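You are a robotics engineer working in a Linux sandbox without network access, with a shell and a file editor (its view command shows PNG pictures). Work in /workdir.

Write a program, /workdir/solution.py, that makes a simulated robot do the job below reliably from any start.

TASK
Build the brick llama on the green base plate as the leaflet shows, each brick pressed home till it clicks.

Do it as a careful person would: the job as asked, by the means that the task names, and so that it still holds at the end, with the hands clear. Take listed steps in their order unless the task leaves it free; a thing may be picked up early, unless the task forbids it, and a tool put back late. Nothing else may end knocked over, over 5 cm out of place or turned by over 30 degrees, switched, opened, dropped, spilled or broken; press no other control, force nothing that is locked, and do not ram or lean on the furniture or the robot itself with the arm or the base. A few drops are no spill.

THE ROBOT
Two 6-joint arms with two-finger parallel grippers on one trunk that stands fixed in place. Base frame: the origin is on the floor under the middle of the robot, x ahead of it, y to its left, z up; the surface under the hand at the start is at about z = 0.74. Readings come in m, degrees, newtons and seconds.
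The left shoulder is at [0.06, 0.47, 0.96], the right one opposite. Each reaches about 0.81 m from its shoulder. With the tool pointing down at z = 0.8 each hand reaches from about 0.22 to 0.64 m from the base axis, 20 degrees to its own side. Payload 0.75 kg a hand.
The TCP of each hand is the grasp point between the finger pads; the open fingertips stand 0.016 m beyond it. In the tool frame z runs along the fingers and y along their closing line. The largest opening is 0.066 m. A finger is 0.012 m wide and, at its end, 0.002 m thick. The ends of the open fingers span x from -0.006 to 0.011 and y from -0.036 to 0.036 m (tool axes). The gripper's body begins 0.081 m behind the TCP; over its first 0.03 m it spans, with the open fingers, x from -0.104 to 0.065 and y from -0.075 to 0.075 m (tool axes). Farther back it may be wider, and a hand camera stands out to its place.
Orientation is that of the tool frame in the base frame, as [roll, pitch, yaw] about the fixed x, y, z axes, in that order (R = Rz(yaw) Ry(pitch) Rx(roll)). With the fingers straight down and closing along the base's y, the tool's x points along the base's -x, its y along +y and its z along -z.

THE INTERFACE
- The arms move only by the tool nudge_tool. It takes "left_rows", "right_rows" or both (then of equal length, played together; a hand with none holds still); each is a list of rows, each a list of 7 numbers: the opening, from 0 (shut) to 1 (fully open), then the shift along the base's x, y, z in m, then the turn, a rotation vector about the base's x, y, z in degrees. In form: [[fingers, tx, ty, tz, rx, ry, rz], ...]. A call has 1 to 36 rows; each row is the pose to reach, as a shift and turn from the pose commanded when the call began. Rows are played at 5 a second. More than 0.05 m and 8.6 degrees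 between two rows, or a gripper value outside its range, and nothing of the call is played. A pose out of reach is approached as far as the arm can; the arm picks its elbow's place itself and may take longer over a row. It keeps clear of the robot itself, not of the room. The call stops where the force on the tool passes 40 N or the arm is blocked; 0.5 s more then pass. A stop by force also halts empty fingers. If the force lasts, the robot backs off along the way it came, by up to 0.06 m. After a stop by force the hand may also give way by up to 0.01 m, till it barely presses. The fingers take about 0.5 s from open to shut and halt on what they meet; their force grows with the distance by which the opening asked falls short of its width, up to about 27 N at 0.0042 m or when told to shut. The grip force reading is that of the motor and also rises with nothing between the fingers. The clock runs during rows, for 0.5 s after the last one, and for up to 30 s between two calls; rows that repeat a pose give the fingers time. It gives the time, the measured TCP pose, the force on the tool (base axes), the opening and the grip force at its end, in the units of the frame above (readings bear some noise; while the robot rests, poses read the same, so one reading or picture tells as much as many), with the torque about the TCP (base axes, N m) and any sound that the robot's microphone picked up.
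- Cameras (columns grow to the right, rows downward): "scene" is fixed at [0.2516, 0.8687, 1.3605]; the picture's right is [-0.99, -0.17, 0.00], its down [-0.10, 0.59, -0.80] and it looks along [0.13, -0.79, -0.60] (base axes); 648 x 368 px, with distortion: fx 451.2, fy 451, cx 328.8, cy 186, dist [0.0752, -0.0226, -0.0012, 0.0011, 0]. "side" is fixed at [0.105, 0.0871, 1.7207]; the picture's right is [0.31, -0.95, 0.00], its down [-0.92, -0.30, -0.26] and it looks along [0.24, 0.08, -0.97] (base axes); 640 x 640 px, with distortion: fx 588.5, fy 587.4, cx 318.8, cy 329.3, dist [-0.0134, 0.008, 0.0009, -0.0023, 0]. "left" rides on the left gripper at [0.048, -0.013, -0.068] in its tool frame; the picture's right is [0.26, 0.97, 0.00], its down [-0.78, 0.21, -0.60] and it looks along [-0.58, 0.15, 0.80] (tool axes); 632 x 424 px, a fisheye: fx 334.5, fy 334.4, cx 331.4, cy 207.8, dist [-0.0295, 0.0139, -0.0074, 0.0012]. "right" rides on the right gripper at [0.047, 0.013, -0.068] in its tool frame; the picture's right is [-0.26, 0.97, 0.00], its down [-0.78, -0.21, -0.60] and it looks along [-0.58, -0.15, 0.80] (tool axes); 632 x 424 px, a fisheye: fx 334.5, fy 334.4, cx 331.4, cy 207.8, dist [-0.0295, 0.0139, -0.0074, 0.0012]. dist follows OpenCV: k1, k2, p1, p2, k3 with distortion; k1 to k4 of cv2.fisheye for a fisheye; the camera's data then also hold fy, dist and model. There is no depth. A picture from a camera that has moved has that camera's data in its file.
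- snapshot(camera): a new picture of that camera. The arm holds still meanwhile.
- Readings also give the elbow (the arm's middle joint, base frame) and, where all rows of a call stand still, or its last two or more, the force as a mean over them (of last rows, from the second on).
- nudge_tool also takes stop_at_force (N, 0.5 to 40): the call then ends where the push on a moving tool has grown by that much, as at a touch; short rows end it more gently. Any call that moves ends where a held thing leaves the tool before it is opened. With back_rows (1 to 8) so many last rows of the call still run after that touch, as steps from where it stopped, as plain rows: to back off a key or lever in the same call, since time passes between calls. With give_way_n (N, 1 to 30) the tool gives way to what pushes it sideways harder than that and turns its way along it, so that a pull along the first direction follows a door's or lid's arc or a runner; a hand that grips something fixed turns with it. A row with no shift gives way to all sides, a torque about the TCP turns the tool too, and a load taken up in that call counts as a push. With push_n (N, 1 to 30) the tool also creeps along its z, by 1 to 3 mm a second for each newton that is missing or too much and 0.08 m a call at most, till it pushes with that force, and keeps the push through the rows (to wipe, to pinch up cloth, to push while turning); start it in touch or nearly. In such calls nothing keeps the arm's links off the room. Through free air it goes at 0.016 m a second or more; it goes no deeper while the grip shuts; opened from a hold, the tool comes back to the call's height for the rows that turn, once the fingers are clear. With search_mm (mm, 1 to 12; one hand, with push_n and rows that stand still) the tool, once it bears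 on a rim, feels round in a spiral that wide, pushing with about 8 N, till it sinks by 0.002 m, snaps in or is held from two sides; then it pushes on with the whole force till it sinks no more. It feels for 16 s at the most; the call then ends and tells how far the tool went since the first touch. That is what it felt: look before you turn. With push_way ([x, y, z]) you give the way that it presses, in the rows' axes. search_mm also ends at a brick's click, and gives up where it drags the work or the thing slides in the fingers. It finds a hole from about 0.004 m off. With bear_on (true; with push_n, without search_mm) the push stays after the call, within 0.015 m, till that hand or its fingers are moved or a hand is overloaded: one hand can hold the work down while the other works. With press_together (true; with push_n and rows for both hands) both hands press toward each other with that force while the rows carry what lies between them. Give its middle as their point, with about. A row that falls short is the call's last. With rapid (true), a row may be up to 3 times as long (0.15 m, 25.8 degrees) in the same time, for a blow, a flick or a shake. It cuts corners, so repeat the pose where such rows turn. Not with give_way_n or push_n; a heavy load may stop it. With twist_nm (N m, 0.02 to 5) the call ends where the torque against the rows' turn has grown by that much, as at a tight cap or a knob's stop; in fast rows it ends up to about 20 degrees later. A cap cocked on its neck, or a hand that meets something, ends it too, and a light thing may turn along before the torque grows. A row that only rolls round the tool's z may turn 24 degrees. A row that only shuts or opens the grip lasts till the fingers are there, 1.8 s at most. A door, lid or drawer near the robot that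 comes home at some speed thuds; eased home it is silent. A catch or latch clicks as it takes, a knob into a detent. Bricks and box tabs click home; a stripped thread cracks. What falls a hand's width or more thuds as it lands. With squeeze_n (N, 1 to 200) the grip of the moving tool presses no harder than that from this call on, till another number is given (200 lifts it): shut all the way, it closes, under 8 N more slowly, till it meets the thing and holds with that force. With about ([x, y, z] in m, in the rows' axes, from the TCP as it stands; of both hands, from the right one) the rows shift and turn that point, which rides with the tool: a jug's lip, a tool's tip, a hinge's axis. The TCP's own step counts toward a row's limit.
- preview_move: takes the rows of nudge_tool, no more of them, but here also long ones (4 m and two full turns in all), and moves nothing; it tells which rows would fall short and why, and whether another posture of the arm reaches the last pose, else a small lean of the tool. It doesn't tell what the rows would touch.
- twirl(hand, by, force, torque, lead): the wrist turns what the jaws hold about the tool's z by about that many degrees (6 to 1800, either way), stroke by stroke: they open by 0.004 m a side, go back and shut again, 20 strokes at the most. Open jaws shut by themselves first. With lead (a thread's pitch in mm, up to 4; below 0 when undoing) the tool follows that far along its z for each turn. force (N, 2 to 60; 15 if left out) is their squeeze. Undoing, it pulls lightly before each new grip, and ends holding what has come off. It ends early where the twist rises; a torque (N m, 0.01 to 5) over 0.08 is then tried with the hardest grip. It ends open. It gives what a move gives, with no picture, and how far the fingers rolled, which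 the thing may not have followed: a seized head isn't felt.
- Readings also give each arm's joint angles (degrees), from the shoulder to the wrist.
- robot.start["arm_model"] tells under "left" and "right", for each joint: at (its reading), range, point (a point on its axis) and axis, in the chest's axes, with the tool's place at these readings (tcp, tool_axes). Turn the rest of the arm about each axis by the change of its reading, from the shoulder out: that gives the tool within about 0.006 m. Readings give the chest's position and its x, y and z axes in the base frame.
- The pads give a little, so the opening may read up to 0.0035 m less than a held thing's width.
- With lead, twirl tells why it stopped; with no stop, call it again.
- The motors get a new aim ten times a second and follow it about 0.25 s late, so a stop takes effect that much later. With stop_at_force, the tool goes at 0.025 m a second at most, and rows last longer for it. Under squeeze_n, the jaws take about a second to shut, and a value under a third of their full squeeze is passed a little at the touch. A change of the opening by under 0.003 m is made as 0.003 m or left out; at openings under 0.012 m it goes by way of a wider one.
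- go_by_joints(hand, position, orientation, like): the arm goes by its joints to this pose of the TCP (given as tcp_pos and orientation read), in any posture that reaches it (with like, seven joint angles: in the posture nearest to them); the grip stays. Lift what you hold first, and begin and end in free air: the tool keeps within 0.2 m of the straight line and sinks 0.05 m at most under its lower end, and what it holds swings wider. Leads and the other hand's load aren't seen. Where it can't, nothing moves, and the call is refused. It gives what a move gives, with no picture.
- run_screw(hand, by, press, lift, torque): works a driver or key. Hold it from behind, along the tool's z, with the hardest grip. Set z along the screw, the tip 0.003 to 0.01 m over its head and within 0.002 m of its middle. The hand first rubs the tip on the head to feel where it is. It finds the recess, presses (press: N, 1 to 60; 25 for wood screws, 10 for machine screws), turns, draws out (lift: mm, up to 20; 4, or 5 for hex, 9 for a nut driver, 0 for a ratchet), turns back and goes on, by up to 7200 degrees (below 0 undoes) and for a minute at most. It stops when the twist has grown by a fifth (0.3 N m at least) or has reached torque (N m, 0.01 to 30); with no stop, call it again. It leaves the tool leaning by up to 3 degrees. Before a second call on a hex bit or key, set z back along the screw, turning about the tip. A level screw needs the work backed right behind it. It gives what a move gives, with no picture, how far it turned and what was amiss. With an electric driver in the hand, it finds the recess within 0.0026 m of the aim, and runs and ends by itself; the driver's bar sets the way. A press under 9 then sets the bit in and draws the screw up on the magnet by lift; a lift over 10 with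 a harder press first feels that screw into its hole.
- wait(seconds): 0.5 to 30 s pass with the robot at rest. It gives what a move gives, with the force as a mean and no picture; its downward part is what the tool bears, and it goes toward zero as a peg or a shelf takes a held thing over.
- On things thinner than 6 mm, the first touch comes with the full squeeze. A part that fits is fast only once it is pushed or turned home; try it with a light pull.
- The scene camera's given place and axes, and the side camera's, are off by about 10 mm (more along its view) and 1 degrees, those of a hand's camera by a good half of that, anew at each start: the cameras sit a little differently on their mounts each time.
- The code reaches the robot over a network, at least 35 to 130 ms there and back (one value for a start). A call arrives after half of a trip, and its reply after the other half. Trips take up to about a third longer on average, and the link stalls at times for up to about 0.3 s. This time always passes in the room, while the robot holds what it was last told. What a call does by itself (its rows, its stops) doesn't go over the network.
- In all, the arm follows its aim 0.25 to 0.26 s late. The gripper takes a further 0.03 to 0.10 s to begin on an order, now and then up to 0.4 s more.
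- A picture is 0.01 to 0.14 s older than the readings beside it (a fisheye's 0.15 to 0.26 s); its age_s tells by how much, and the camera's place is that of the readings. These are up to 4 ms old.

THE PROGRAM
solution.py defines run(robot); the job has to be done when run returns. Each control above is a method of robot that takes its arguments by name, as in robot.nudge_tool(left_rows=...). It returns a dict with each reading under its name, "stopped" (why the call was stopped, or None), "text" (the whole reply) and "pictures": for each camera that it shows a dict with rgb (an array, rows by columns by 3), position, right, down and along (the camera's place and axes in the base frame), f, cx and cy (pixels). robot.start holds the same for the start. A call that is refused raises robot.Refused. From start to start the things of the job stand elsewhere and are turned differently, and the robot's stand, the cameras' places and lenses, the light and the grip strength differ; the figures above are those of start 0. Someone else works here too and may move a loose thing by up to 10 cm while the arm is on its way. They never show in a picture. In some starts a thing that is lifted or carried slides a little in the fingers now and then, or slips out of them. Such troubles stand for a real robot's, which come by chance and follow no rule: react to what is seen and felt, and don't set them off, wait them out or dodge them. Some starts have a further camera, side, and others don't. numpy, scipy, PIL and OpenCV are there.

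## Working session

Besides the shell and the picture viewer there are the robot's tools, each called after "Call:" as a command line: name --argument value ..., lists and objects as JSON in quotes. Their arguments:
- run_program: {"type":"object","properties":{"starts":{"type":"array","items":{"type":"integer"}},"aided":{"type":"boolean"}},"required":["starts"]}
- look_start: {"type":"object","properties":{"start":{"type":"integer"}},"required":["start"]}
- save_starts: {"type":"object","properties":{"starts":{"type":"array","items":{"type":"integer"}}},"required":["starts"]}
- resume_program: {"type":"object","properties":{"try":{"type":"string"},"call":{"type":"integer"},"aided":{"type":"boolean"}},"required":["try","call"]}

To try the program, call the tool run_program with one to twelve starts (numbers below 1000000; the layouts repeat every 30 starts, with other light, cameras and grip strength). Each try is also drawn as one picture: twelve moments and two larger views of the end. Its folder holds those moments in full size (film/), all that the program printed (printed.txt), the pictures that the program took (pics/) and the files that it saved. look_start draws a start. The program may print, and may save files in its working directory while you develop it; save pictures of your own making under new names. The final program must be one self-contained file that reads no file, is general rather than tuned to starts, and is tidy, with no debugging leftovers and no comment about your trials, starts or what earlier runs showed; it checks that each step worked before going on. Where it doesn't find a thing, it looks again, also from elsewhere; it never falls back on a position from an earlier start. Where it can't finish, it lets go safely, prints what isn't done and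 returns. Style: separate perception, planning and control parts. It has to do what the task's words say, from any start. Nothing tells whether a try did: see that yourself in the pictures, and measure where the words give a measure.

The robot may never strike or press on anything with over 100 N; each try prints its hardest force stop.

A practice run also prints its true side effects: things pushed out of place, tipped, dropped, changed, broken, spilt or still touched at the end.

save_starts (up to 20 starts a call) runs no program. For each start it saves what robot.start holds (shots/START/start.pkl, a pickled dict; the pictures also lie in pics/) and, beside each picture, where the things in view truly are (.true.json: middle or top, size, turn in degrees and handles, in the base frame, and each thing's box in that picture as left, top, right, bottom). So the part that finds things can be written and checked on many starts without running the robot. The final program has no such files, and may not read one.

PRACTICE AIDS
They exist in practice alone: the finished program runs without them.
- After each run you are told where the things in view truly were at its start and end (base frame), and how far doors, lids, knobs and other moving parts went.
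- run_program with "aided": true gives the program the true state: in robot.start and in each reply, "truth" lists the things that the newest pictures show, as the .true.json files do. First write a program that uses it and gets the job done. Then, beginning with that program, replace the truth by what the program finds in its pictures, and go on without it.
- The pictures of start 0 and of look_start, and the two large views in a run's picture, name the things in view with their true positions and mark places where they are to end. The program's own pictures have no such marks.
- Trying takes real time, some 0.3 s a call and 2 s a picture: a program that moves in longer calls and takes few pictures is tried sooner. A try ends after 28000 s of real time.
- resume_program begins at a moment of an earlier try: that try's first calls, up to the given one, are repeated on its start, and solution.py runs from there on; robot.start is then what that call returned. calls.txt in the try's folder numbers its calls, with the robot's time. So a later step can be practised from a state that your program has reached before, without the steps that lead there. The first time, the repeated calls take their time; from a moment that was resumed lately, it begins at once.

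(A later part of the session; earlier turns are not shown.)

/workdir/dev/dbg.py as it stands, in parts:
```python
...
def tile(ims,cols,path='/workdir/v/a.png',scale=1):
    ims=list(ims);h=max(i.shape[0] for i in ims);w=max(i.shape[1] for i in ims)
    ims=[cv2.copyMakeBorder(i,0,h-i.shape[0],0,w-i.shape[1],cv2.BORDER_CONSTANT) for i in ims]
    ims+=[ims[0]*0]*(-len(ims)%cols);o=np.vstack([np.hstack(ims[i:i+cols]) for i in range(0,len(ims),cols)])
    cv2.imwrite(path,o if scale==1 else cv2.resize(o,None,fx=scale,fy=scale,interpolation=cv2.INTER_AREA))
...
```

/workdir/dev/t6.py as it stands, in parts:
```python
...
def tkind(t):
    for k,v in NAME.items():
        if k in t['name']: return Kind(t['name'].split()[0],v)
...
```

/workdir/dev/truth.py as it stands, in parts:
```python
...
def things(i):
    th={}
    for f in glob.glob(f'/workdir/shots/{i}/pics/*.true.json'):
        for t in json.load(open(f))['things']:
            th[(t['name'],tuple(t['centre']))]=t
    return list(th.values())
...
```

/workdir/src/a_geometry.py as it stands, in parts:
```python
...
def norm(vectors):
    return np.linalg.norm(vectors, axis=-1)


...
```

```bash
cd /workdir && cat src/c_fit.py src/g_arm.py
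```

```text
# =============================================================================
# Perception
# =============================================================================

def sample(image, pixels):
    """The image's values at fractional pixels; zero outside it."""
    flat = pixels.reshape(-1, 2).astype(np.float32)
    padded = np.r_[flat, np.zeros((1024 - len(flat) % 1024, 2), np.float32)].reshape(-1, 1024, 2)
    values = cv2.remap(image, padded, None, cv2.INTER_LINEAR, borderMode=cv2.BORDER_CONSTANT)
    return values.reshape(-1, *image.shape[2:])[:len(flat)].reshape(pixels.shape[:-1] + image.shape[2:])


def hidden(points, eye, planes, margin=-0.3 * MM):
    """Which points a convex solid, grown by the margin, hides from the eye."""
    here = points @ planes[:, :3].T + planes[:, 3] - margin
    there = planes[:, :3] @ eye + planes[:, 3] - margin
    with np.errstate(divide="ignore", invalid="ignore"):
        crossing = here / (here - there)
    enters = np.where(here > 0, np.where(there < 0, crossing, 2), 0).max(1)
    leaves = np.where((here <= 0) & (there > 0), crossing, 1).min(1)
    return enters < leaves


def facing(outline, eye):
    """The part of an outline that its own thing does not hide from the eye."""
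    clear = (outline.kinds != FOOT) | ((outline.outward * unit(eye - outline.points)).sum(1) > 0.25)
    for planes in outline.solids:
        clear[clear] = ~hidden(outline.points[clear], eye, planes)
    return outline.only(clear)


def camera_pose(data):
    return pose(data["position"], rotvec(np.array([data["right"], data["down"], data["along"]]).T))


# Colours as red, blue and brightness against the play board's, in the terms of hue_of.
PALETTE = {"board": (0, 0, 0), "white": (0.23, -0.22, 0.06), "beige": (0.33, -0.47, 0), "pink": (0.70, 0.02, -0.04),
           "brown": (0.54, -0.41, -0.27), "red": (1.30, -0.21, -0.32), "yellow": (0.57, -1.35, -0.05),
           "green": (-0.66, -0.73, -0.10), "black": (0.23, -0.20, -0.45), "teal": (-0.40, -0.20, 0)}


def hue_of(rgb):
    red, green, blue = np.moveaxis(np.log(np.asarray(rgb, float) + 8), -1, 0)
    return np.stack([red - green, blue - green, 0.3 * green], -1)


def board_hue(data):
    """The hue of the blue play board, which tells the camera's colour cast."""
    hues = hue_of(np.asarray(data["rgb"])[::4, ::4]).reshape(-1, 3)
    hue = np.array([-0.28, 0.2, 1.42])
    for width in (0.2, 0.12):
        alike = hues[norm(hues - hue) < width]
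        hue = np.median(alike, 0) if len(alike) > 200 else hue
    return hue


class Picture:
    """A picture of a hand's fisheye camera, taken from a pose, with the solids that are in the way."""

    def __init__(self, data, eye, blockers=(), cast=None):
        self.focal = np.array([data["f"], data["fy"]])
        self.centre = np.array([data["cx"], data["cy"]])
        self.distortion = np.r_[np.array(data["dist"])[::-1], 1]
        self.image = cv2.GaussianBlur(np.asarray(data["rgb"], np.float32), (0, 0), 0.7)
        self.size = np.array(self.image.shape[1::-1])
        self.eye = eye
        self.blockers = list(blockers)
        self.cast = board_hue(data) if cast is None else cast

    def colours(self, rgb):
        distances = norm((hue_of(rgb) - self.cast)[..., None, :] - np.array(list(PALETTE.values())))
        return np.array(list(PALETTE))[distances.argmin(-1)]

    def project(self, points):
        local = (points - self.eye[:3, 3]) @ self.eye[:3, :3]
        radius = np.hypot(local[..., 0], local[..., 1]) + 1e-12
        angle = np.minimum(np.arctan2(radius, local[..., 2]), 1.4)
        scale = angle * np.polyval(self.distortion, angle * angle) / radius
        return local[..., :2] * scale[..., None] * self.focal + self.centre

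    def rays(self, pixels):
        offset = (pixels - self.centre) / self.focal
        angle = bent = norm(offset) + 1e-12
        for _ in range(8):
            angle = bent / np.polyval(self.distortion, angle * angle)
        local = np.concatenate([offset * (np.sin(angle) / bent)[..., None], np.cos(angle)[..., None]], -1)
        return local @ self.eye[:3, :3].T

    def on_plane(self, pixels, z):
        rays = self.rays(pixels)
        return self.eye[:3, 3] + rays * ((z - self.eye[2, 3]) / np.minimum(rays[..., 2], -1e-3))[..., None]

    def shows(self, points, margin=1 * MM):
        """Which points are in the frame and not behind a blocker."""
        pixels = self.project(points)
        clear = ((pixels > 4) & (pixels < self.size - 5)).all(-1)
        for planes in self.blockers:
            clear[clear] = ~hidden(points[clear], self.eye[:3, 3], planes, margin)
        return clear

    def visible(self, outline, place):
        """The part of an outline that can be seen when its thing is at that place."""
        seen = facing(outline, apply(inv(place), self.eye[:3, 3]))
        return seen.only(self.shows(apply(place, seen.points)))

    def across(self, outline, place):
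        """The pixels of an outline and the directions across its edges there, pointing outward."""
        pixels = self.project(apply(place, outline.points))
        along = unit(self.project(apply(place, outline.points + 1e-4 * outline.tangents)) - pixels)
        out = self.project(apply(place, outline.points + 1e-4 * outline.outward)) - pixels
        normals = along[..., ::-1] * [-1, 1]
        return pixels, normals * np.where((out * normals).sum(-1) < 0, -1, 1)[..., None]

    def find_edges(self, pixels, normals, kinds, reach):
        """How far along each normal the picture's nearest strong edge lies, and its clearness from 0 to 1."""
        steps = np.arange(-reach - 1, reach + 1.01, 0.5)
        line = pixels[:, None] + steps[None, :, None] * normals[:, None]
        aside = (normals[:, ::-1] * [-1, 1])[:, None]
        profile = sum(sample(self.image, line + k * aside) for k in (-1, 0, 1)) / 3
        profile /= profile.mean((1, 2), keepdims=True) + 20
        strength = edge_strength(profile[:, 2:] - profile[:, :-2], kinds[:, None])
        steps = steps[2:-2]
        before, here, after = strength[:, :-2], strength[:, 1:-1], strength[:, 2:]
        peaks = np.where((here >= before) & (here > after), np.maximum(here, 0), 0)
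        best = np.arange(len(pixels)), np.argmax(peaks * np.exp(-(steps / reach) ** 2), 1)
        curve = np.minimum(before[best] - 2 * here[best] + after[best], -1e-6)
        offsets = steps[best[1]] + np.clip(0.25 * (before[best] - after[best]) / curve, -0.5, 0.5)
        return offsets, clearness(peaks[best])


def edge_strength(change, kinds):
    """A hole is darker than what is around it and a stud's rim is brighter; other edges may be either."""
    brighter = change.mean(-1)
    return np.where(kinds == HOLE, brighter, np.where(kinds == RIM, -brighter, np.sqrt((change ** 2).mean(-1))))


def clearness(strength):
    strength = np.maximum(strength, 0)
    return strength ** 2 / (strength ** 2 + 0.04 ** 2)


EDGE_TRUST = np.array([1.0, 1.0, 0.6, 0.3])


@dataclass
class Fit:
    """Where an outline fits, how sure that is, and how well each of its visible points agrees."""

    place: np.ndarray
    information: np.ndarray
    seen: Outline
    agreement: np.ndarray

    def quality(self, which=slice(None)):
        trust = EDGE_TRUST[self.seen.kinds[which]]
        return float(trust @ self.agreement[which] / (trust.sum() + 3))


def spread(shift, height, tilt, turn):
    """The information matrix of a guess that is off by about these mm and degrees."""
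    return np.diag(np.r_[np.array([shift, shift, height]) * MM, np.array([tilt, tilt, turn]) * DEG] ** -2.0)


def fit_outline(views, guess, prior, reaches=(6, 4, 3, 2, 2)):
    """Moves a guessed pose till the outline lies on the edges of the pictures; views are (picture, outline)."""
    place = guess
    for reach in reaches:
        found = []
        for picture, outline in views:
            seen = picture.visible(outline, place)
            pixels, normals = picture.across(seen, place)
            offsets, clear = picture.find_edges(pixels, normals, seen.kinds, reach)
            found.append((picture, seen, normals, (pixels * normals).sum(1) + offsets, clear))
        for width in (0.5, 0.33, 0.25):
            information, pull, agreement = prior.copy(), prior @ difference(place, guess), []
            for picture, seen, normals, goal, clear in found:
                points = apply(place, seen.points)
                at, *nudged = [(picture.project(points + 1e-5 * step) * normals).sum(1)
                               for step in (np.zeros(3), *place[:3, :3].T)]
                slope = (np.array(nudged) - at).T * 1e5
                slope = np.c_[slope, np.cross(seen.points, slope)]
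                error = goal - at
                weight = clear * EDGE_TRUST[seen.kinds] / (1 + (error / (width * reach)) ** 2) ** 2 / (reach / 2) ** 2
                information += slope.T @ (slope * weight[:, None])
                pull += slope.T @ (weight * error)
                agreement.append(clear * np.exp(-error ** 2))
            step = np.linalg.solve(information, pull)
            place = place @ pose(step[:3], step[3:])
    seen = found[0][1] if len(found) == 1 else Outline.joined([entry[1] for entry in found])
    return Fit(place, information, seen, np.concatenate(agreement))


def fit_mount(shots, nominal):
    """The camera's pose on the hand, from pictures of the dark fingers; shots are (picture data, gap)."""
    views = [(Picture(data, nominal), finger_outline(gap)) for data, gap in shots]
    steps = np.arange(-14, 14.1, 2) * MM
    shifts = grid(steps, steps, steps)
    places = np.tile(np.eye(4), (len(shifts), 1, 1))
    places[:, :3, 3] = shifts
    score = -(norm(shifts) / (60 * MM)) ** 2
    for picture, outline in views:
        pixels, normals = picture.across(outline.only(slice(None, None, 2)), places)
        light = np.log(picture.image.max(2) + 10)
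        score += np.clip(sample(light, pixels + 6 * normals) - sample(light, pixels - 6 * normals), -0.5, 0.5).mean(1)
    fits = [fit_outline(views, places[i], spread(5, 5, 0.5, 0.5), (8, 5, 3, 2, 2)) for i in np.argsort(-score)[:6]]
    best = max(fits, key=Fit.quality)
    return inv(best.place) @ nominal, best.quality()


# =============================================================================
# Control
# =============================================================================

class Arm:
    """One arm with its camera. It moves to true poses in spite of its joints' friction and offsets."""

    SLOP = np.array([0.135, 1.1, 0.45, 0.15, 0.15, 0.15]) * DEG
    STILL = np.array([0.02, 0.03, 0.03, 0.08, 0.05, 0.1]) * DEG

    def __init__(self, robot, side):
        self.robot, self.side = robot, side
        self.kinematics = Kinematics(robot.start, side)
        self.read(robot.start)
        self.mount = inv(self.kinematics.tool(self.angles)) @ camera_pose(robot.start["pictures"][side])
        self.offsets = np.zeros(6)
        self.lag = np.zeros(6)
        self.opening = 1.0

    def read(self, reply):
        turn = Rotation.from_euler("xyz", reply[f"{self.side}_orientation"], degrees=True).as_matrix()
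        self.angles = self.kinematics.angles(pose(reply[f"{self.side}_tcp_pos"], turn))
        self.force = np.array(reply[f"{self.side}_ft_force"])
        self.gap = reply[f"{self.side}_finger_gap"]
        self.reply = reply

    @property
    def tool(self):
        return self.kinematics.tool(self.angles + self.offsets)

    def snapshot(self):
        return self.robot.snapshot(camera=self.side)["pictures"][self.side]

    def look(self):
        tool = self.tool
        return Picture(self.snapshot(), tool @ self.mount, [s @ inv(tool) for s in finger_solids(self.gap)])

    def play(self, aims, rest=0, **options):
        """Sends the motors' aims through these joint angles, then holds the last for some rows."""
        start = self.angles + self.lag
        before = previous = self.kinematics.tool(start)
        poses = []
        for a, b in zip([start, *aims], aims):
            goal = self.kinematics.tool(b)
            step = difference(previous, goal)
            count = int(max(norm(step[:3]) / 0.042, norm(step[3:]) / (7.5 * DEG))) + 1
            poses += [self.kinematics.tool(a + (b - a) * (k + 1) / count) for k in range(count)]
            previous = goal
        poses += poses[-1:] * rest
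        for first in range(0, len(poses), 36):
            rows = [[self.opening, *(p - before)[:3, 3], *rotvec(p[:3, :3] @ before[:3, :3].T) / DEG]
                    for p in poses[first:first + 36]]
            self.read(self.robot.nudge_tool(**{f"{self.side}_rows": rows}, **options))
            if self.reply["stopped"]:
                self.lag = np.zeros(6)
                return False
            before = poses[first:first + 36][-1]
        self.lag = aims[-1] - self.angles
        return True

    def follow(self, tools, **options):
        """Passes through tool poses, leading each joint by what its friction holds back."""
        aims, here = [], self.angles
        lag = self.lag = np.clip(self.lag, -self.SLOP, self.SLOP)
        for tool in tools:
            goal = self.kinematics.angles(tool) - self.offsets
            moves = abs(goal - here) > self.STILL
            lag = np.where(moves, self.SLOP * np.sign(goal - here), lag)
            here = np.where(moves, goal, here)
            aims.append(here + lag)
        return self.play(aims, **options)

    def line(self, goal, stride=0.03):
        here = self.tool
        step = difference(here, goal)
        count = int(max(norm(step[:3]) / stride, norm(step[3:]) / (7 * DEG))) + 1
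        return [between(here, goal, (k + 1) / count) for k in range(count)]

    def settle(self, goal, within=0.5 * MM, tries=5):
        for _ in range(tries):
            step = difference(self.tool, goal)
            if norm(step[:3]) < within and norm(step[3:]) < within / 0.06:
                return True
            if not self.follow(self.line(goal), rest=1):
                return False
        return False

    def grip(self, opening, rest=3, **options):
        self.opening = float(np.clip(opening, 0, 1))
        return self.play([self.angles + self.lag], rest=rest, **options)
```

```bash
cd /workdir && cat src/d_detect.py dev/exp.py dev/dbg.py
```

```text
AREA = np.array([[0.20, -0.42], [0.72, 0.58]])
CHANCE = 0.3


class Overhead:
    """A picture redrawn from straight above, one pixel to the mm, for matching outlines against its edges."""

    WAYS = 16

    def __init__(self, picture, low, high):
        self.picture, self.low = picture, low
        self.z = BOARD_Z + BRICK_HEIGHT
        xs, ys = (np.arange(a, b, 0.5 * MM) for a, b in zip(low, high))
        points = grid(xs, ys, [self.z]).reshape(len(xs), len(ys), 3)
        self.image = cv2.pyrDown(sample(picture.image, picture.project(points)))
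        rough = points[::8, ::8]
        clear = picture.shows(rough.reshape(-1, 3), 2 * MM).reshape(rough.shape[:2])
        self.clear = cv2.resize(clear.astype(np.float32), self.image.shape[1::-1]) > 0.99
        level = cv2.blur(self.image.mean(2), (7, 7))[..., None] + 20
        dx, dy = (cv2.Sobel(self.image, cv2.CV_32F, *order) / (6 * level) for order in ((0, 1), (1, 0)))
        xx, yy, xy = (dx * dx).mean(2), (dy * dy).mean(2), (dx * dy).mean(2)
        self.size = np.sqrt(xx + yy)
        self.way = 0.5 * np.arctan2(2 * xy, xx - yy)
        self.way += np.pi * (np.cos(self.way) * dx.mean(2) + np.sin(self.way) * dy.mean(2) < 0)
        self.weight = clearness(self.size) * (self.size / (cv2.dilate(self.size, np.ones((3, 3))) + 1e-6)) ** 2
        self.responses = self.edge_responses()

    def edge_responses(self):
        """For each direction, where an edge brightens toward it, and then where one runs across it at all."""
        signed = [cv2.dilate(self.weight * np.maximum(np.cos(self.way - angle), 0) ** 6, np.ones((3, 3)))
                  for angle in (np.arange(self.WAYS) * 2 * np.pi / self.WAYS).astype(np.float32)]
        either = np.maximum(signed, np.roll(signed, self.WAYS // 2, 0))
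        return np.concatenate([signed, either]).astype(np.float32) * self.clear - np.float32(CHANCE) * self.clear

    def spots(self):
        """Places with edges in more than one direction, the strongest first."""
        weight = self.weight * self.clear
        total, cos, sin = (cv2.GaussianBlur(weight * part, (0, 0), 9)
                           for part in (1, np.cos(2 * self.way), np.sin(2 * self.way)))
        busy = total - np.hypot(cos, sin)
        peaks = np.argwhere((busy == cv2.dilate(busy, np.ones((21, 21)))) & (busy > 0.03))
        return self.low + peaks[np.argsort(-busy[tuple(peaks.T)])] * MM

    def flatten(self, points):
        eye = self.picture.eye[:3, 3]
        rays = points - eye
        return (eye[:2] + rays[:, :2] * ((self.z - eye[2]) / rays[:, 2:]) - self.low) / MM

    def match(self, shape, place, radius):
        """The best level shift of a brick from a place, by up to the radius, and its score."""
        seen = facing(shape.sketch, apply(inv(place), self.picture.eye[:3, 3])).moved(place)
        pixels = self.flatten(seen.points)
        along, out = (self.flatten(seen.points + 1e-4 * v) - pixels for v in (seen.tangents, seen.outward))
        normals = along[:, ::-1] * [-1, 1]
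        flip = ((normals * out).sum(1) < 0) ^ (seen.kinds == RIM)
        ways = np.round((np.arctan2(normals[:, 1], normals[:, 0]) / np.pi + flip) * self.WAYS / 2).astype(int)
        maps = ways % self.WAYS + self.WAYS * np.isin(seen.kinds, (EDGE, FOOT))
        steps = np.arange(-int(radius / MM), int(radius / MM) + 1, 2)
        rows, columns = (np.clip(np.round(pixels[:, k, None]).astype(int) + steps, 0, self.clear.shape[k] - 1)
                         for k in (0, 1))
        values = self.responses[maps[:, None, None], rows[:, :, None], columns[:, None, :]]
        scores = np.tensordot(EDGE_TRUST[seen.kinds], values, 1)
        best = np.unravel_index(np.argmax(scores), scores.shape)
        return scores[best], shifted(place, np.r_[steps[list(best)] * MM, 0])

    def search(self, shape, spot, radius, rest=np.eye(4)):
        """The poses of a shape near a spot with their scores, the best first."""
        stride = min(10 * DEG, 2.5 * MM / norm(shape.half))
        span = 2 * np.pi / (shape.turns if abs(rest[2, 2]) > 0.99 else 1)
        yaws = np.linspace(0, span, int(span / stride), endpoint=False)
        matches = [self.match(shape, flat_pose(*spot, BOARD_Z, yaw) @ rest, radius) for yaw in yaws]
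        return sorted(matches, key=lambda match: -match[0])

    def colours_near(self, spot):
        row, column = ((spot - self.low) / MM).astype(int)
        window = np.s_[max(row - 14, 0):row + 15, max(column - 14, 0):column + 15]
        names, counts = np.unique(self.picture.colours(self.image[window][self.clear[window]]), return_counts=True)
        return set(names[counts > 50])


@dataclass(eq=False)
class Thing:
    """A brick or the plate as a picture showed it."""

    kind: Kind
    place: np.ndarray
    quality: float = 1.0
    evidence: float = 0.0
    shown: float = 1.0
    distance: float = 0.0

    @property
    def middle(self):
        return apply(self.place, self.kind.shape.middle)

    @property
    def upright(self):
        return tilt_of(self.place) < 35 * DEG

    def gap_to(self, points):
        return outside(apply(inv(self.place), points), self.kind.shape.planes)

    def overlaps(self, other):
        level = shifted(other.place, (self.middle - other.middle) * UP)
        return (self.gap_to(apply(level, other.kind.shape.filling)) < 0).mean() > 0.08


def judged(picture, kind, fit):
    """A fit as a thing, weighed by how well its edges and its colour agree with the picture."""
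    shape = kind.shape
    filling = apply(fit.place, shape.filling)
    clear = picture.shows(filling)
    colours = picture.colours(sample(picture.image, picture.project(filling[clear])))
    purity = (colours == kind.colour).sum() / max(clear.sum(), 1)
    trust = EDGE_TRUST[fit.seen.kinds]
    evidence = trust @ (fit.agreement - CHANCE) - trust.sum() * max(0.9 - purity, 0)
    distance = norm(fit.place[:3, 3] - picture.eye[:3, 3])
    return Thing(kind, fit.place, fit.quality() * min(purity / 0.9, 1), evidence, clear.mean(), distance)


def refined(picture, kind, place, doubt=(3, 5, 5, 5)):
    """A roughly placed thing, fitted to the picture; the doubt is as for spread."""
    scale = picture.focal[0] / norm(place[:3, 3] - picture.eye[:3, 3]) * MM
    first = np.clip(3 * scale, 4, 10)
    turn = np.kron(np.eye(2), place[:3, :3])
    fit = fit_outline([(picture, kind.shape.outline)], place, turn.T @ spread(*doubt) @ turn,
                      (first, 0.65 * first, 3, 2, 2))
    return judged(picture, kind, fit)


def find_things(picture, kinds, centre, radius, fallen=False):
    """The things of these kinds in a square of the table; with fallen, also bricks that lie on a side."""
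    low, high = np.maximum(centre[:2] - radius, AREA[0]), np.minimum(centre[:2] + radius, AREA[1])
    if min(high - low) < 0.04:
        return []
    overhead = Overhead(picture, low, high)
    found = []
    for spot in overhead.spots()[:40]:
        if any(t.quality > 0.5 and t.gap_to(np.r_[spot, t.middle[2]]) < 8 * MM for t in found):
            continue
        colours = overhead.colours_near(spot)
        guesses = []
        for kind in (kind for kind in kinds if kind.colour in colours):
            shape = kind.shape
            for rest in [np.eye(4)] + (shape.fallen() if fallen and kind != PLATE else []):
                matches = overhead.search(shape, spot, norm(shape.half) + 4 * MM, rest)
                guesses += [(score, kind, place) for score, place in matches[:1] if score > 0]
        guesses.sort(key=lambda guess: -guess[0])
        found += [refined(picture, kind, place) for score, kind, place in guesses[:5] if score > 0.4 * guesses[0][0]]
    kept = []
    for thing in sorted(found, key=lambda t: -t.evidence):
        if thing.evidence > 3 and not any(other.overlaps(thing) or thing.overlaps(other) for other in kept):
            kept.append(thing)
    return kept
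from dbg import *
LOG=[]
class DArm(Arm):
    verbose=True
    def play(s,aims,rest=0,**kw):
        a0=s.angles.copy();l0=s.lag.copy();ok=super().play(aims,rest,**kw)
        LOG.append(dict(kind='move',side=s.side,a0=a0,l0=l0,aim=aims[-1],a=s.angles.copy(),F=s.force,gap=s.gap,text=s.reply['text'],kw=kw))
        if s.verbose: print(s.side[0],np.round(s.tool[:3,3]*1e3,1),'lag',((aims[-1]-s.angles)/DEG),'F',s.force,s.gap,s.reply[s.side+'_grasp_force'],s.reply['clock'],extra(s.reply) or '')
        return ok
    def snapshot(s):
        rep=s.robot.snapshot(camera=s.side);d=rep['pictures'][s.side];s.truth=rep.get('truth');s.data=d
        LOG.append(dict(kind='pic',side=s.side,tag=getattr(s,'tag',''),a=s.angles.copy(),gap=s.gap,pic=d,truth=s.truth,offsets=s.offsets.copy(),mount=s.mount.copy()))
        return d
def save(): pickle.dump(LOG,open('log.pkl','wb'))
def picture(e,kin,offsets=None,mount=None):
    tool=kin.tool(e['a']+(e['offsets'] if offsets is None else offsets));return Picture(e['pic'],tool@(e['mount'] if mount is None else mount),[s@inv(tool) for s in finger_solids(e['gap'])])
def calibrate(arm,obs,plate):
    m0=arm.mount
    def res(x):
        P=plate@flat_pose(*x[12:16]);m=m0@pose(x[6:9],x[9:12])
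        r=[difference(P,arm.kinematics.tool(a+x[:6])@m@o)/np.r_[[0.4*MM]*3,[0.25*DEG]*3] for a,o in obs]
        return np.r_[np.ravel(r),x[:6]/(2*DEG),x[6:9]/(0.7*MM),x[9:12]/(0.3*DEG),x[14]/(1*MM)]
    s=least_squares(res,np.r_[arm.offsets,np.zeros(10)],loss='soft_l1',x_scale=0.01);x=s.x
    arm.offsets=x[:6];arm.mount=m0@pose(x[6:9],x[9:12]);print('cal',x[:6]/DEG,fmt(x[6:12]),x[12:15]*1e3,'rms',s.fun[:6*len(obs)].reshape(-1,6).std(0))
    return plate@flat_pose(*x[12:16])
def search(pic,outline,T,r=0.008):
    fs=[fit_outline([(pic,outline)],shifted(T,[dx,dy,0]),spread(8,4,2,3),(8,6,4,3,2,2)) for dx in(-r,0,r) for dy in(-r,0,r)]
    return max(fs,key=Fit.quality)
def tool_at(p,heading,lean=0): return pose(p,tool_axes(heading*DEG,lean*DEG))
def setup(robot,plate,side='left'):
    A=DArm(robot,side);A.verbose=False;obs=[];A.tag='cal';c=plate[:3,3];first=True
    for d,h,l in[((-0.04,0,0.13),0,0),((-0.03,-0.04,0.11),-45,0),((-0.03,0.04,0.13),35,0),((-0.0,0,0.10),0,15),((-0.06,0.02,0.15),-20,-10)]:
        A.follow(A.line(tool_at(c+d,h,l)),rest=2)
        if first:
            shots=[(A.snapshot(),A.gap)];A.grip(0.8);shots.append((A.snapshot(),A.gap));A.grip(1);nom=A.mount;A.mount,q=fit_mount(shots,nom);print('mount',fmt(difference(np.eye(4),A.mount@inv(nom))),q);first=False
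        pic=A.look();f=find_things(pic,[PLATE],c,0.13)[0];f=refined(pic,PLATE,f.place,(10,10,10,10));P=min([f.place@a for a in PLATE.shape.alike()],key=lambda p:abs(wrap(yaw_of(p)-yaw_of(plate))));print('plate',f.quality,fmt(difference(plate,P)))
        obs.append((A.angles.copy(),inv(pic.eye)@P))
    plate=calibrate(A,obs,plate);A.verbose=True
    return A,plate
def quick(robot):
    A=DArm(robot,'left');A.offsets,A.mount,plate=pickle.load(open('/workdir/dev/cal0.pkl','rb'));return A,plate
def grasp_pose(yaw_q,lean=0,along=0,lift=0.0065):
    R=tool_axes(yaw_q*90*DEG,lean*DEG);return pose(np.array([0,0,lift])+rot([0,0,yaw_q*90*DEG])@[along,0,0]-R@[0.004,0,0.016],R)
def level(T,z=None): return flat_pose(T[0,3],T[1,3],T[2,3] if z is None else z,yaw_of(T))
def pick(A,kind,B,G,**kw):
    A.opening=0.8;A.follow(A.line(raised(B@G,0.06)),rest=1);A.tag='pick'
    pic=A.look();f=find_things(pic,[kind],B[:3,3],0.06)[0];B=min([f.place@a for a in kind.shape.alike()],key=lambda p:abs(wrap(yaw_of(p)-yaw_of(B))));print('brick',f.quality,B[:3,3]*1e3,tilt_of(B)/DEG)
    B=level(B,BOARD_Z);A.follow(A.line(raised(B@G,0.028),0.01),rest=1);A.settle(raised(B@G,0.025),1*MM,2);A.follow(A.line(B@G,0.006),rest=1);A.settle(B@G,1*MM,2)
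    A.look();A.grip(0,4,**kw);A.look();A.follow(A.line(raised(A.tool,0.05),0.015),rest=1);A.tag='held';pic=A.look()
    f=refined(pic,kind,A.tool@inv(G),(2,2,4,3));print('held',f.quality,fmt(difference(A.tool@inv(G),f.place)));return inv(A.tool)@f.place
def measure(A,kind,H,plate,steps,step):
    pic=A.look();f=refined(pic,kind,A.tool@H,(1,1,2,2));H=inv(A.tool)@f.place;pic.blockers.append(hull_planes(apply(f.place,np.r_[kind.shape.corners,kind.shape.corners+STUD_HEIGHT*UP])))
    g=fit_outline([(pic,model_outline(steps))],plate,spread(2,2,1,1),(8,5,3,2,2));tgt=min([g.place@step.place@a for a in kind.shape.alike()],key=lambda p:abs(wrap(yaw_of(p)-yaw_of(f.place))))
    print('  q %.2f %.2f rel'%(f.quality,g.quality()),fmt(difference(tgt,f.place)),'| plate',fmt(difference(plate,g.place)));return H,g.place,tgt
import sys,pickle; sys.path.insert(0,'/workdir/dev')
from lib import *
np.set_printoptions(suppress=True,linewidth=200,precision=2)
def canvas(pic,k=2,gamma=0.7):
    return cv2.resize((255*(np.clip(pic.image[...,::-1],0,255)/255)**gamma).astype(np.uint8),None,fx=k,fy=k,interpolation=cv2.INTER_CUBIC)
def draw(pic,outline,T,img=None,k=2,col=None,raw=False):
    img=canvas(pic,k) if img is None else img
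    s=outline if raw else pic.visible(outline,T)
    for u,K in zip(pic.project(apply(T,s.points)),s.kinds):
        if abs(u).max()<5000: cv2.circle(img,tuple(((u+0.5)*k*16-8).astype(int).tolist()),12,col or [(0,0,255),(0,255,255),(255,0,255),(255,255,0)][K],-1,cv2.LINE_AA,4)
    return img
def shade_blockers(pic,img,k=2):
    uv=grid(np.arange(0,pic.size[0],4.),np.arange(0,pic.size[1],4.));P=pic.eye[:3,3]+pic.rays(uv)*0.3
    for u in uv[~pic.shows(P)]: cv2.circle(img,(int(u[0]*k),int(u[1]*k)),1,(0,200,0),-1)
    return img
def tile(ims,cols,path='/workdir/v/a.png',scale=1):
    ims=list(ims);h=max(i.shape[0] for i in ims);w=max(i.shape[1] for i in ims)
    ims=[cv2.copyMakeBorder(i,0,h-i.shape[0],0,w-i.shape[1],cv2.BORDER_CONSTANT) for i in ims]
    ims+=[ims[0]*0]*(-len(ims)%cols);o=np.vstack([np.hstack(ims[i:i+cols]) for i in range(0,len(ims),cols)])
    cv2.imwrite(path,o if scale==1 else cv2.resize(o,None,fx=scale,fy=scale,interpolation=cv2.INTER_AREA))
def tpose(t): return flat_pose(*t['centre'][:2],t['foot_top_z'][0],np.radians(t['yaw']))
def fmt(d): return ' '.join('%6.2f'%v for v in np.r_[d[:3]*1e3,d[3:]/DEG])
def extra(rep): return [l for l in rep['text'].split('\n') if l and not l.startswith(('clock','left_','right_','chest','left joints','right joints'))]
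```

View /workdir/start0/pics/000_side.png

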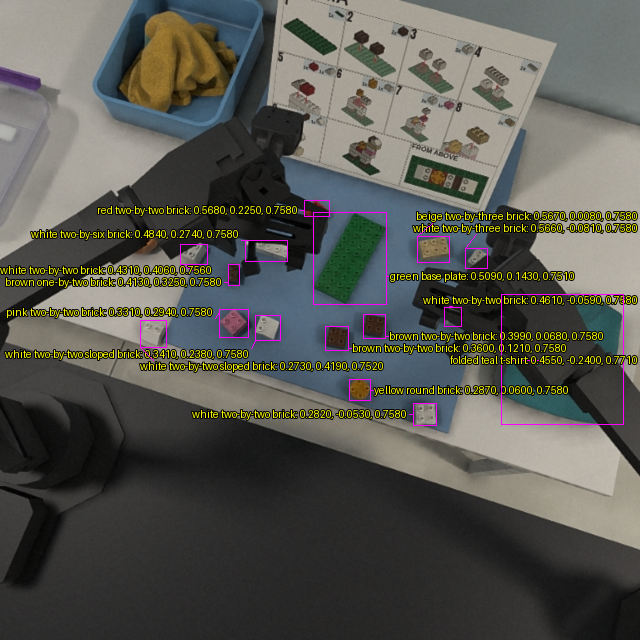

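View /workdir/start0/pics/000_scene.png

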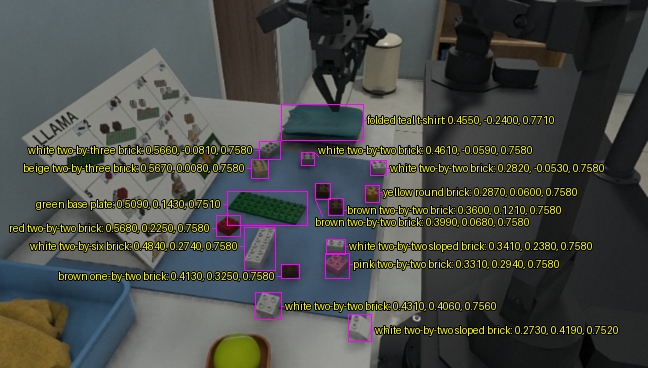

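```bash
cd /workdir && cat solution.py dev/truth.py dev/data.py dev/t7.py dev/t6.py dev/plot.py dev/t10.py; ls runs/012_start0 runs/012_start0/*; cat runs/012_start0/printed.txt | cut -c1-300
```

```text
import sys; sys.path.insert(0,'/workdir/dev')
from exp import *
def run(robot):
    rng=np.random.default_rng(1);arms=[Arm(robot,s) for s in('left','right')];cmd=[a.tool for a in arms];log=[]
    def go(path,tag):
        rows={}
        for i,a in enumerate(arms):
            P=[a.kinematics.tool(q[i]) for q in path]
            rows[a.side+'_rows']=[[1,*(p-cmd[i])[:3,3],*rotvec(p[:3,:3]@cmd[i][:3,:3].T)/DEG] for p in P];cmd[i]=P[-1]
        r=robot.nudge_tool(**rows);assert not r['stopped']
        for a in arms: a.read(r)
        log.append(dict(aim=np.array(path[-1]),q=np.array([a.angles for a in arms]),tag=tag,t=r['clock']))
    home=np.array([a.kinematics.angles(tool_at((0.44,y,0.86),h)) for a,y,h in zip(arms,(0.2,-0.2),(-30,10))]);q0=np.array([a.angles for a in arms])
    go([q0+(home-q0)*(k+1)/12 for k in range(12)],'home');q=home
    for name,size,prof in[('fast',1,[.5,0]),('mid',1,[.7,.45,.2,0]),('slow',1,[.8,.6,.45,.3,.2,.1,.04,0]),('small',.5,[.7,.45,.2,0]),('big',2,[.7,.45,.25,.1,0])]:
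        for k in range(8):
            nq=home+rng.uniform(-.3,.3,(2,6))*DEG;way=np.array([1,1,1,1,-1,1]);o=way*np.array([.7,.7,.8,1.2,1.2,1.2])*DEG*size;dz=2*Arm.SLOP*way*1.1
            go([q-(o+dz)*.5,nq-o-dz,nq-o-dz,nq-o-dz/2,nq-o]+[nq-o*p for p in prof]+[nq],name);q=nq
            if k%4==3: go([q],name+'_hold')
    pickle.dump(log,open('log.pkl','wb'))
    for name in('fast','mid','slow','small','big'):
        L=np.array([e['aim']-e['q'] for e in log if e['tag']==name])/DEG
        H=np.array([b['q']-a['q'] for a,b in zip(log,log[1:]) if b['tag']==name+'_hold'])/DEG
        print(name,'mean',L.mean(0).ravel(),'\n   sd',L.std(0,ddof=1).ravel(),'\n   hold',abs(H).mean((0,1)))
import json,glob,pickle,numpy as np
def things(i):
    th={}
    for f in glob.glob(f'/workdir/shots/{i}/pics/*.true.json'):
        for t in json.load(open(f))['things']:
            th[(t['name'],tuple(t['centre']))]=t
    return list(th.values())
def start(i): return pickle.load(open(f'/workdir/shots/{i}/start.pkl','rb'))
from dbg import *; from truth import *
def loadpic(path):
    d=json.load(open(path+'.json'));d['rgb']=cv2.imread(path+'.png')[...,::-1].copy();return d
def nominal(i,side):
    s=start(i);T=pose(s[side+'_tcp_pos'],Rotation.from_euler('xyz',s[side+'_orientation'],degrees=True).as_matrix());return inv(T)@camera_pose(s['pictures'][side])
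STARTS=[0,2,5,8,13,19,10,24]
FING={'left':(0,1,2),'right':(0,1,2)}
SURV={'left':(0,3,4,5,6,7),'right':(0,3)}
def raw(i,side,n): return loadpic(sorted(glob.glob(f'/workdir/runs/009_start{i}/pics/*_{side}.png'))[n+1][:-4])
def survey(i):
    out=[]
    for side in FING:
        nom=nominal(i,side);m,q=fit_mount([(raw(i,side,n),0.0659) for n in SURV[side][:2]],nom)
        for n in SURV[side]:
            d=raw(i,side,n);T=camera_pose(d)@inv(nom);out.append(Picture(d,T@m,[b@inv(T) for b in finger_solids(0.0659)]))
    return out
from t6 import *
KINDS=list(dict.fromkeys([s.kind for s in LLAMA]))+[PLATE]
ims=[];stats=[]
for i in map(int,sys.argv[1:]):
    tr=[(tkind(t),t) for t in things(i) if tkind(t)];got=set();t0=time.time()
    for p in survey(i):
        c=p.eye[:2,3]+[0.07,0];F=find_things(p,KINDS,c,0.22);im=canvas(p,1)
        for f in F:
            j=np.argmin([norm(f.middle[:2]-t['centre'][:2])+(k!=f.kind)*0.01 for k,t in tr]);k,t=tr[j];d=norm(f.middle[:2]-t['centre'][:2]);ok=k==f.kind and d<0.04
            stats.append((ok,f.quality,f.evidence,f.shown,f.distance))
            if ok: got.add(j)
            else: print(' ',i,'false',f.kind,f.middle*1e3,'q%.2f e%.0f sh%.2f d%.2f'%(f.quality,f.evidence,f.shown,f.distance),k if d<0.05 else '')
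            draw(p,f.kind.shape.sketch,f.place,im,1,(0,255,0) if ok else (0,0,255))
        ims.append(im)
    print(i,'time',round(time.time()-t0),'missed',[(str(k),t['centre'][:2]) for j,(k,t) in enumerate(tr) if j not in got])
s=np.array(stats,float);print(np.percentile(s[s[:,0]>0][:,1:],[5,25,50,95],axis=0))
tile(ims[:6],3,scale=0.85)
from data import *; import time
NAME={'two-by-two sloped':'slope','two-by-two':'2x2','two-by-three':'2x3','two-by-six':'2x6','one-by-two':'1x2','round':'round','base plate':'plate'}
def tkind(t):
    for k,v in NAME.items():
        if k in t['name']: return Kind(t['name'].split()[0],v)
def body(shape): 
    g=grid(*[np.linspace(-1,1,n) for n in(5,5)],np.linspace(0.2,1,3))*np.r_[shape.half-0.003,shape.height-0.001];return g[(g@shape.planes[:,:3].T+shape.planes[:,3]<-0.0005).all(1)]
if __name__=='__main__':
  rows=[]
  for i in range(30):
    st=start(i);tr=[(tkind(t),t) for t in things(i) if tkind(t)]
    from t3 import spic
    for p in ([spic(i,'left'),spic(i,'right')]+(survey(i)[::2] if i in STARTS else [])):
        c=p.eye[:2,3];O=Overhead(p,np.maximum(c-[0.15,0.25],AREA[0]),np.minimum(c+[0.3,0.25],AREA[1]))
        px=O.image[O.clear][::7];lg=np.log(px+8);blue=lg[:,2]-lg[:,0];mat=np.median(px[(blue>0.25)&(lg[:,2]-lg[:,1]>0.1)],0)
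        for k,t in tr:
            T=tpose(t)
            if t['tilt']>3 or not p.shows(apply(T,k.shape.corners),0.006).all() or norm(T[:2,3]-c)>0.22: continue
            ms=[O.match(k.shape,T@flat_pose(0,0,0,a*DEG),0.026) for a in(-6,-3,0,3,6)];s,T=max(ms,key=lambda m:m[0])
            f=fit_outline([(p,k.shape.outline)],T,spread(3,8,3,4),(4,3,2,2))
            rows.append((i,str(k),f.quality(),norm(T[:3,3]-p.eye[:3,3]),np.median(sample(p.image,p.project(apply(f.place,body(k.shape)))),0),mat))
  pickle.dump(rows,open('col.pkl','wb'))
  for c in('white','beige','pink','brown','red','yellow','green'):
    R=[r for r in rows if r[1].startswith(c)];v=np.array([np.log(r[4]+8)-np.log(r[5]+8) for r in R]);f=np.c_[v[:,0]-v[:,1],v[:,2]-v[:,1],v[:,1]]
    print(c,len(R),'q',np.percentile([r[2] for r in R],[5,50,95]),'rel',np.percentile(f,[3,50,97],axis=0).T.ravel(),'rgb',np.median([r[4] for r in R],0))
  m=np.log(np.array([r[5] for r in rows])+8);print('mat',np.percentile(np.c_[m[:,0]-m[:,1],m[:,2]-m[:,1],np.exp(m[:,1])],[0,3,50,97,100],axis=0).T)
import numpy as np,cv2
COL=[(200,0,0),(0,0,220),(0,150,0),(0,140,200),(160,0,160),(90,90,90)]
def plot(series,title='',w=400,h=300):
    im=np.full((h,w,3),255,np.uint8);X=np.concatenate([s[0] for s in series]);Y=np.concatenate([s[1] for s in series]);x0,x1,y0,y1=X.min(),X.max()+1e-9,Y.min(),Y.max()+1e-9
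    f=lambda x,y:(int(45+(x-x0)/(x1-x0)*(w-55)),int(h-20-(y-y0)/(y1-y0)*(h-40)))
    for v in np.linspace(y0,y1,5): cv2.line(im,f(x0,v),f(x1,v),(225,)*3);cv2.putText(im,'%.2f'%v,(0,f(x0,v)[1]+4),0,0.38,0)
    for v in np.linspace(x0,x1,5): cv2.line(im,f(v,y0),f(v,y1),(225,)*3);cv2.putText(im,'%.1f'%v,(f(v,y0)[0]-18,h-5),0,0.38,0)
    for k,(x,y) in enumerate(series):
        p=[f(a,b) for a,b in zip(x,y)];cv2.polylines(im,[np.array(p)],False,COL[k%6],1,cv2.LINE_AA)
        for a in p: cv2.circle(im,a,2,COL[k%6],-1)
    cv2.putText(im,title,(50,13),0,0.45,0);return im
from exp import *; from t6 import *
for i in range(30):
    st=start(i);K=[Kinematics(st,s) for s in('left','right')];P=tpose([t for t in things(i) if 'plate' in t['name']][0])
    def best(P,maxlean,k):
        out=[]
        for s in LLAMA:
            qs=(0,2) if s.kind.form in('2x6','slope','2x3') else (0,1,2,3)
            out.append(max(k.slack(raised(P@s.place@grasp_pose(q,l,lift=0.01),0.015)) for q in qs for l in np.linspace(0,maxlean,3) if abs(wrap(yaw_of(P@s.place)+q*np.pi/2-k.angles(P)[0]))<130*DEG))
        return np.array(out)
    r=[]
    for ml in(0,12,24):
        r.append(max(min(np.maximum(best(P@a,ml,K[0]),best(P@a,ml,K[1]))) for a in PLATE.shape.alike()))
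    print(i,(P[:2,3]*1e3).round(),round(yaw_of(P)/DEG%180),'dist',[round(norm(k.shoulder[:2]-P[:2,3])*1e3) for k in K],'slack',(np.array(r)*1e3).round(),K[0].shoulder)
runs/012_start0/calls.txt
runs/012_start0/film.png
runs/012_start0/log.pkl
runs/012_start0/printed.txt
runs/012_start0/solution.py

runs/012_start0:
calls.txt
film
film.png
log.pkl
pics
printed.txt
solution.py

runs/012_start0/film:
00_0s.png
01_5s.png
02_12s.png
03_17s.png
04_24s.png
05_29s.png
06_29s.png
07_34s.png
08_40s.png
09_46s.png
10_63s.png
11_68s.png

runs/012_start0/pics:
000_left.json
000_left.png
000_right.json
000_right.png
000_scene.json
000_scene.png
000_side.json
000_side.png
002_left.json
002_left.png
010_left.json
010_left.png
013_left.json
013_left.png
015_left.json
015_left.png
017_left.json
017_left.png
020_left.json
020_left.png
022_left.json
022_left.png
025_left.json
025_left.png
028_left.json
028_left.png
031_left.json
031_left.png
039_left.json
039_left.png
041_left.json
041_left.png
044_left.json
044_left.png
046_left.json
046_left.png
048_left.json
048_left.png
051_left.json
051_left.png
054_left.json
054_left.png
057_left.json
057_left.png
brick 0.7720392650569262 [358.33 116.29 744.91] 0.23205143412416915
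held 0.34074583954342536  -0.39   0.26   1.75   2.22   0.15   0.11
l [494.  138.3 811.9] lag [-0.02  0.9  -0.36  0.68  0.19 -0.13] F [-8.   4.9  0.6] 0.0309 26.7 15.3 
  q 0.62 0.69 rel  -1.51  -1.60  38.74  -1.71   0.21   0.10 | plate  -0.88  -0.02   0.42  -0.29   0.15  -0.12
l [496.1 139.6 792.4] lag [-0.31  0.99 -0.41  0.51 -0.12 -0.41] F [-5.7  5.6  1.6] 0.0307 26.8 17.2 
  q 0.60 0.67 rel   0.89   0.41  19.73  -0.33   0.18   0.01 | plate   0.71  -0.03  -0.43  -0.03  -0.01   0.02
l [495.  140.5 777.3] lag [-0.28  0.82  0.95  0.25 -0.91 -0.43] F [ 2.8  0.3 12.7] 0.0307 26.6 19.1 
  q 0.59 0.65 rel  -0.89   1.08   4.86   0.38   0.29  -0.17 | plate  -0.40  -0.06  -0.03   0.16  -0.07   0.04
l [495.1 139.3 772.8] lag [-0.16  0.83 -0.04  0.16  0.91 -0.16] F [-2.4  1.4  0.6] 0.0309 27.3 23.7 ['the left tool went since the first touch: [0.0006, -0.0012, -0.0048]', 'heard: click', 'stopped in row 5 (left hand): it sank and bears again, or is held from two sides; the commanded pose is now th
  q 0.59 0.67 rel   0.32  -0.05   0.00  -0.06  -0.43   0.00 | plate   0.69  -0.10   0.43  -0.01  -0.08   0.07
l [494.4 138.6 772.9] lag [ 0.11  0.97  0.27 -0.01 -0.37  0.11] F [-4.   3.1 -0.7] 0.053 0.1 25.4 
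l [498.9 135.3 835.3] lag [ 0.08 -1.62  1.01  0.   -0.03 -0.09] F [-0.6  0.2 -4.1] 0.053 0.0 27.3 
brick 0.7399199299529001 [395.64  63.67 744.8 ] 0.8603131211780326
held 0.35114407736827224  -0.46   0.05   0.69   0.63  -0.33  -0.18
l [558.5 125.1 823.3] lag [-0.16  5.15 -6.88  1.39  3.91  0.23] F [-2.   2.   0.3] 0.0306 26.7 41.7 
  q 0.64 0.13 rel   1.40  -4.93  49.88  -2.01  -0.68  -0.70 | plate   0.53  -0.58  -0.89   0.22   0.01   0.86
l [555.1 129.1 804.9] lag [-0.36  2.51 -1.1   1.41 -1.28 -1.01] F [ 3.1 -1.6  1.5] 0.0306 26.8 43.0 ['left hand out of reach, approached as far as the arm can: row 3 (row 3: joint 2 at its end (1 is at the shoulder); short by 0.004 m and 1.0 degrees)']
  q 0.62 0.19 rel  -4.34  -1.93  31.36  -1.54   0.49  -1.92 | plate  -0.59  -0.08   0.73  -0.37  -0.50   1.10
l [558.3 132.2 782.9] lag [ -0.21   7.38 -12.27   0.06   6.11  -0.07] F [ 2.4 -1.4  2.4] 0.0306 28.0 45.6 
  q 0.53 0.16 rel  -0.64   1.93   9.14  -0.89  -1.83   0.09 | plate   0.54   0.31   1.07  -0.53  -1.14   0.24
l [557.3 131.4 778.2] lag [ -0.01  10.35 -19.15  -0.22  11.22   0.23] F [12.6 -8.2 12. ] 0.0306 26.3 62.9 ['left hand out of reach, approached as far as the arm can: row 5 (row 5: joint 2 at its end (1 is at the shoulder); short by 0.0 m and 0.0 degrees)', 'the left tool went since the first touch: 
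  q 0.53 0.11 rel  -1.88   0.90   4.63  -0.92  -1.82   0.24 | plate  -0.80  -0.05  -0.39   0.31   0.40  -0.13
l [557.2 131.6 782.2] lag [-0.02  1.34  0.29  0.05 -0.62 -0.05] F [-3.3  1.3  0.3] 0.0525 0.2 65.5 
l [551.5 131.6 820.3] lag [ 0.26 -0.7  -1.05  0.14  0.55  0.61] F [-5.9  4.3 -1. ] 0.0525 0.0 67.5 
```

```bash
cd /workdir/dev && cat > t11.py <<'E'
from t6 import *
import collections
names=collections.Counter();
for i in range(30):
    th=things(i);br=[t for t in th if tkind(t)];ot=[t for t in th if not tkind(t)]
    s=''
    for o in ot:
        d=min(norm(np.array(o['centre'][:2])-b['centre'][:2]) for b in br)
        s+=' | %s %s top%.3f d%.0f'%(o['name'][:18],np.round(o['centre'][:2],2),o['foot_top_z'][1],d*1e3)
        names[(o['name'],tuple(np.round(o['size'],2)))]+=1
    print(i,len(br),s)
print(names)
print(json.load(open(glob.glob('/workdir/shots/0/pics/*side*.true.json')[0])).keys())
E
python t11.py
```

```text
0 15  | folded teal t-shir [ 0.46 -0.24] top0.782 d181
1 15  | tennis ball [0.43 0.45] top0.811 d171
2 15  | folded teal t-shir [ 0.46 -0.39] top0.782 d237
3 15  | folded teal t-shir [ 0.46 -0.34] top0.782 d177
4 15  | blue play board [0.57 0.02] top0.746 d50
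5 15  | tennis ball [0.49 0.54] top0.811 d143
6 15  | tennis ball [0.54 0.34] top0.811 d150
7 15  | folded teal t-shir [ 0.46 -0.29] top0.782 d170
8 15  | blue play board [0.56 0.15] top0.746 d31
9 15  | folded teal t-shir [ 0.5  -0.29] top0.782 d180
10 15  | blue play board [0.62 0.1 ] top0.746 d59
11 15  | folded teal t-shir [ 0.46 -0.29] top0.782 d204
12 15  | tennis ball [0.43 0.48] top0.811 d148
13 15  | tennis ball [0.46 0.43] top0.811 d162
14 15  | blue play board [0.56 0.01] top0.746 d22
15 15  | tennis ball [0.44 0.51] top0.811 d127
16 15  | tennis ball [0.53 0.37] top0.811 d176
17 15  | tennis ball [0.47 0.42] top0.811 d158
18 15  | blue play board [0.57 0.  ] top0.746 d22
19 15  | folded teal t-shir [ 0.46 -0.19] top0.782 d159
20 15  | folded teal t-shir [ 0.5  -0.34] top0.782 d211
21 15  | tennis ball [0.47 0.37] top0.811 d112
22 15  | tennis ball [0.51 0.39] top0.811 d141
23 15  | folded teal t-shir [ 0.46 -0.39] top0.782 d161
24 15  | tennis ball [0.56 0.52] top0.811 d170
25 15  | tennis ball [0.46 0.42] top0.811 d120
26 15  | tennis ball [0.44 0.4 ] top0.811 d92
27 15  | tennis ball [0.57 0.37] top0.811 d111
28 15  | tennis ball [0.5  0.51] top0.811 d168
29 15  | folded teal t-shir [ 0.46 -0.29] top0.782 d167
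Counter({('tennis ball', (np.float64(0.07), np.float64(0.07), np.float64(0.07))): 15, ('folded teal t-shirt', (np.float64(0.19), np.float64(0.23), np.float64(0.02))): 10, ('blue play board', (np.float64(0.5), np.float64(0.6), np.float64(0.01))): 5})
dict_keys(['time_s', 'things'])
```

```bash
cd /workdir/dev && cat > t12.py <<'E'
from data import *
ims=[cv2.imread(f'/workdir/shots/{i}/pics/000_scene.png') for i in (1,2,4,9,13,16,17,20,23)]
tile(ims,3,scale=0.9)
E
python t12.py; ls /workdir/shots/*/pics/*side.png | wc -l
```

```text
30
```

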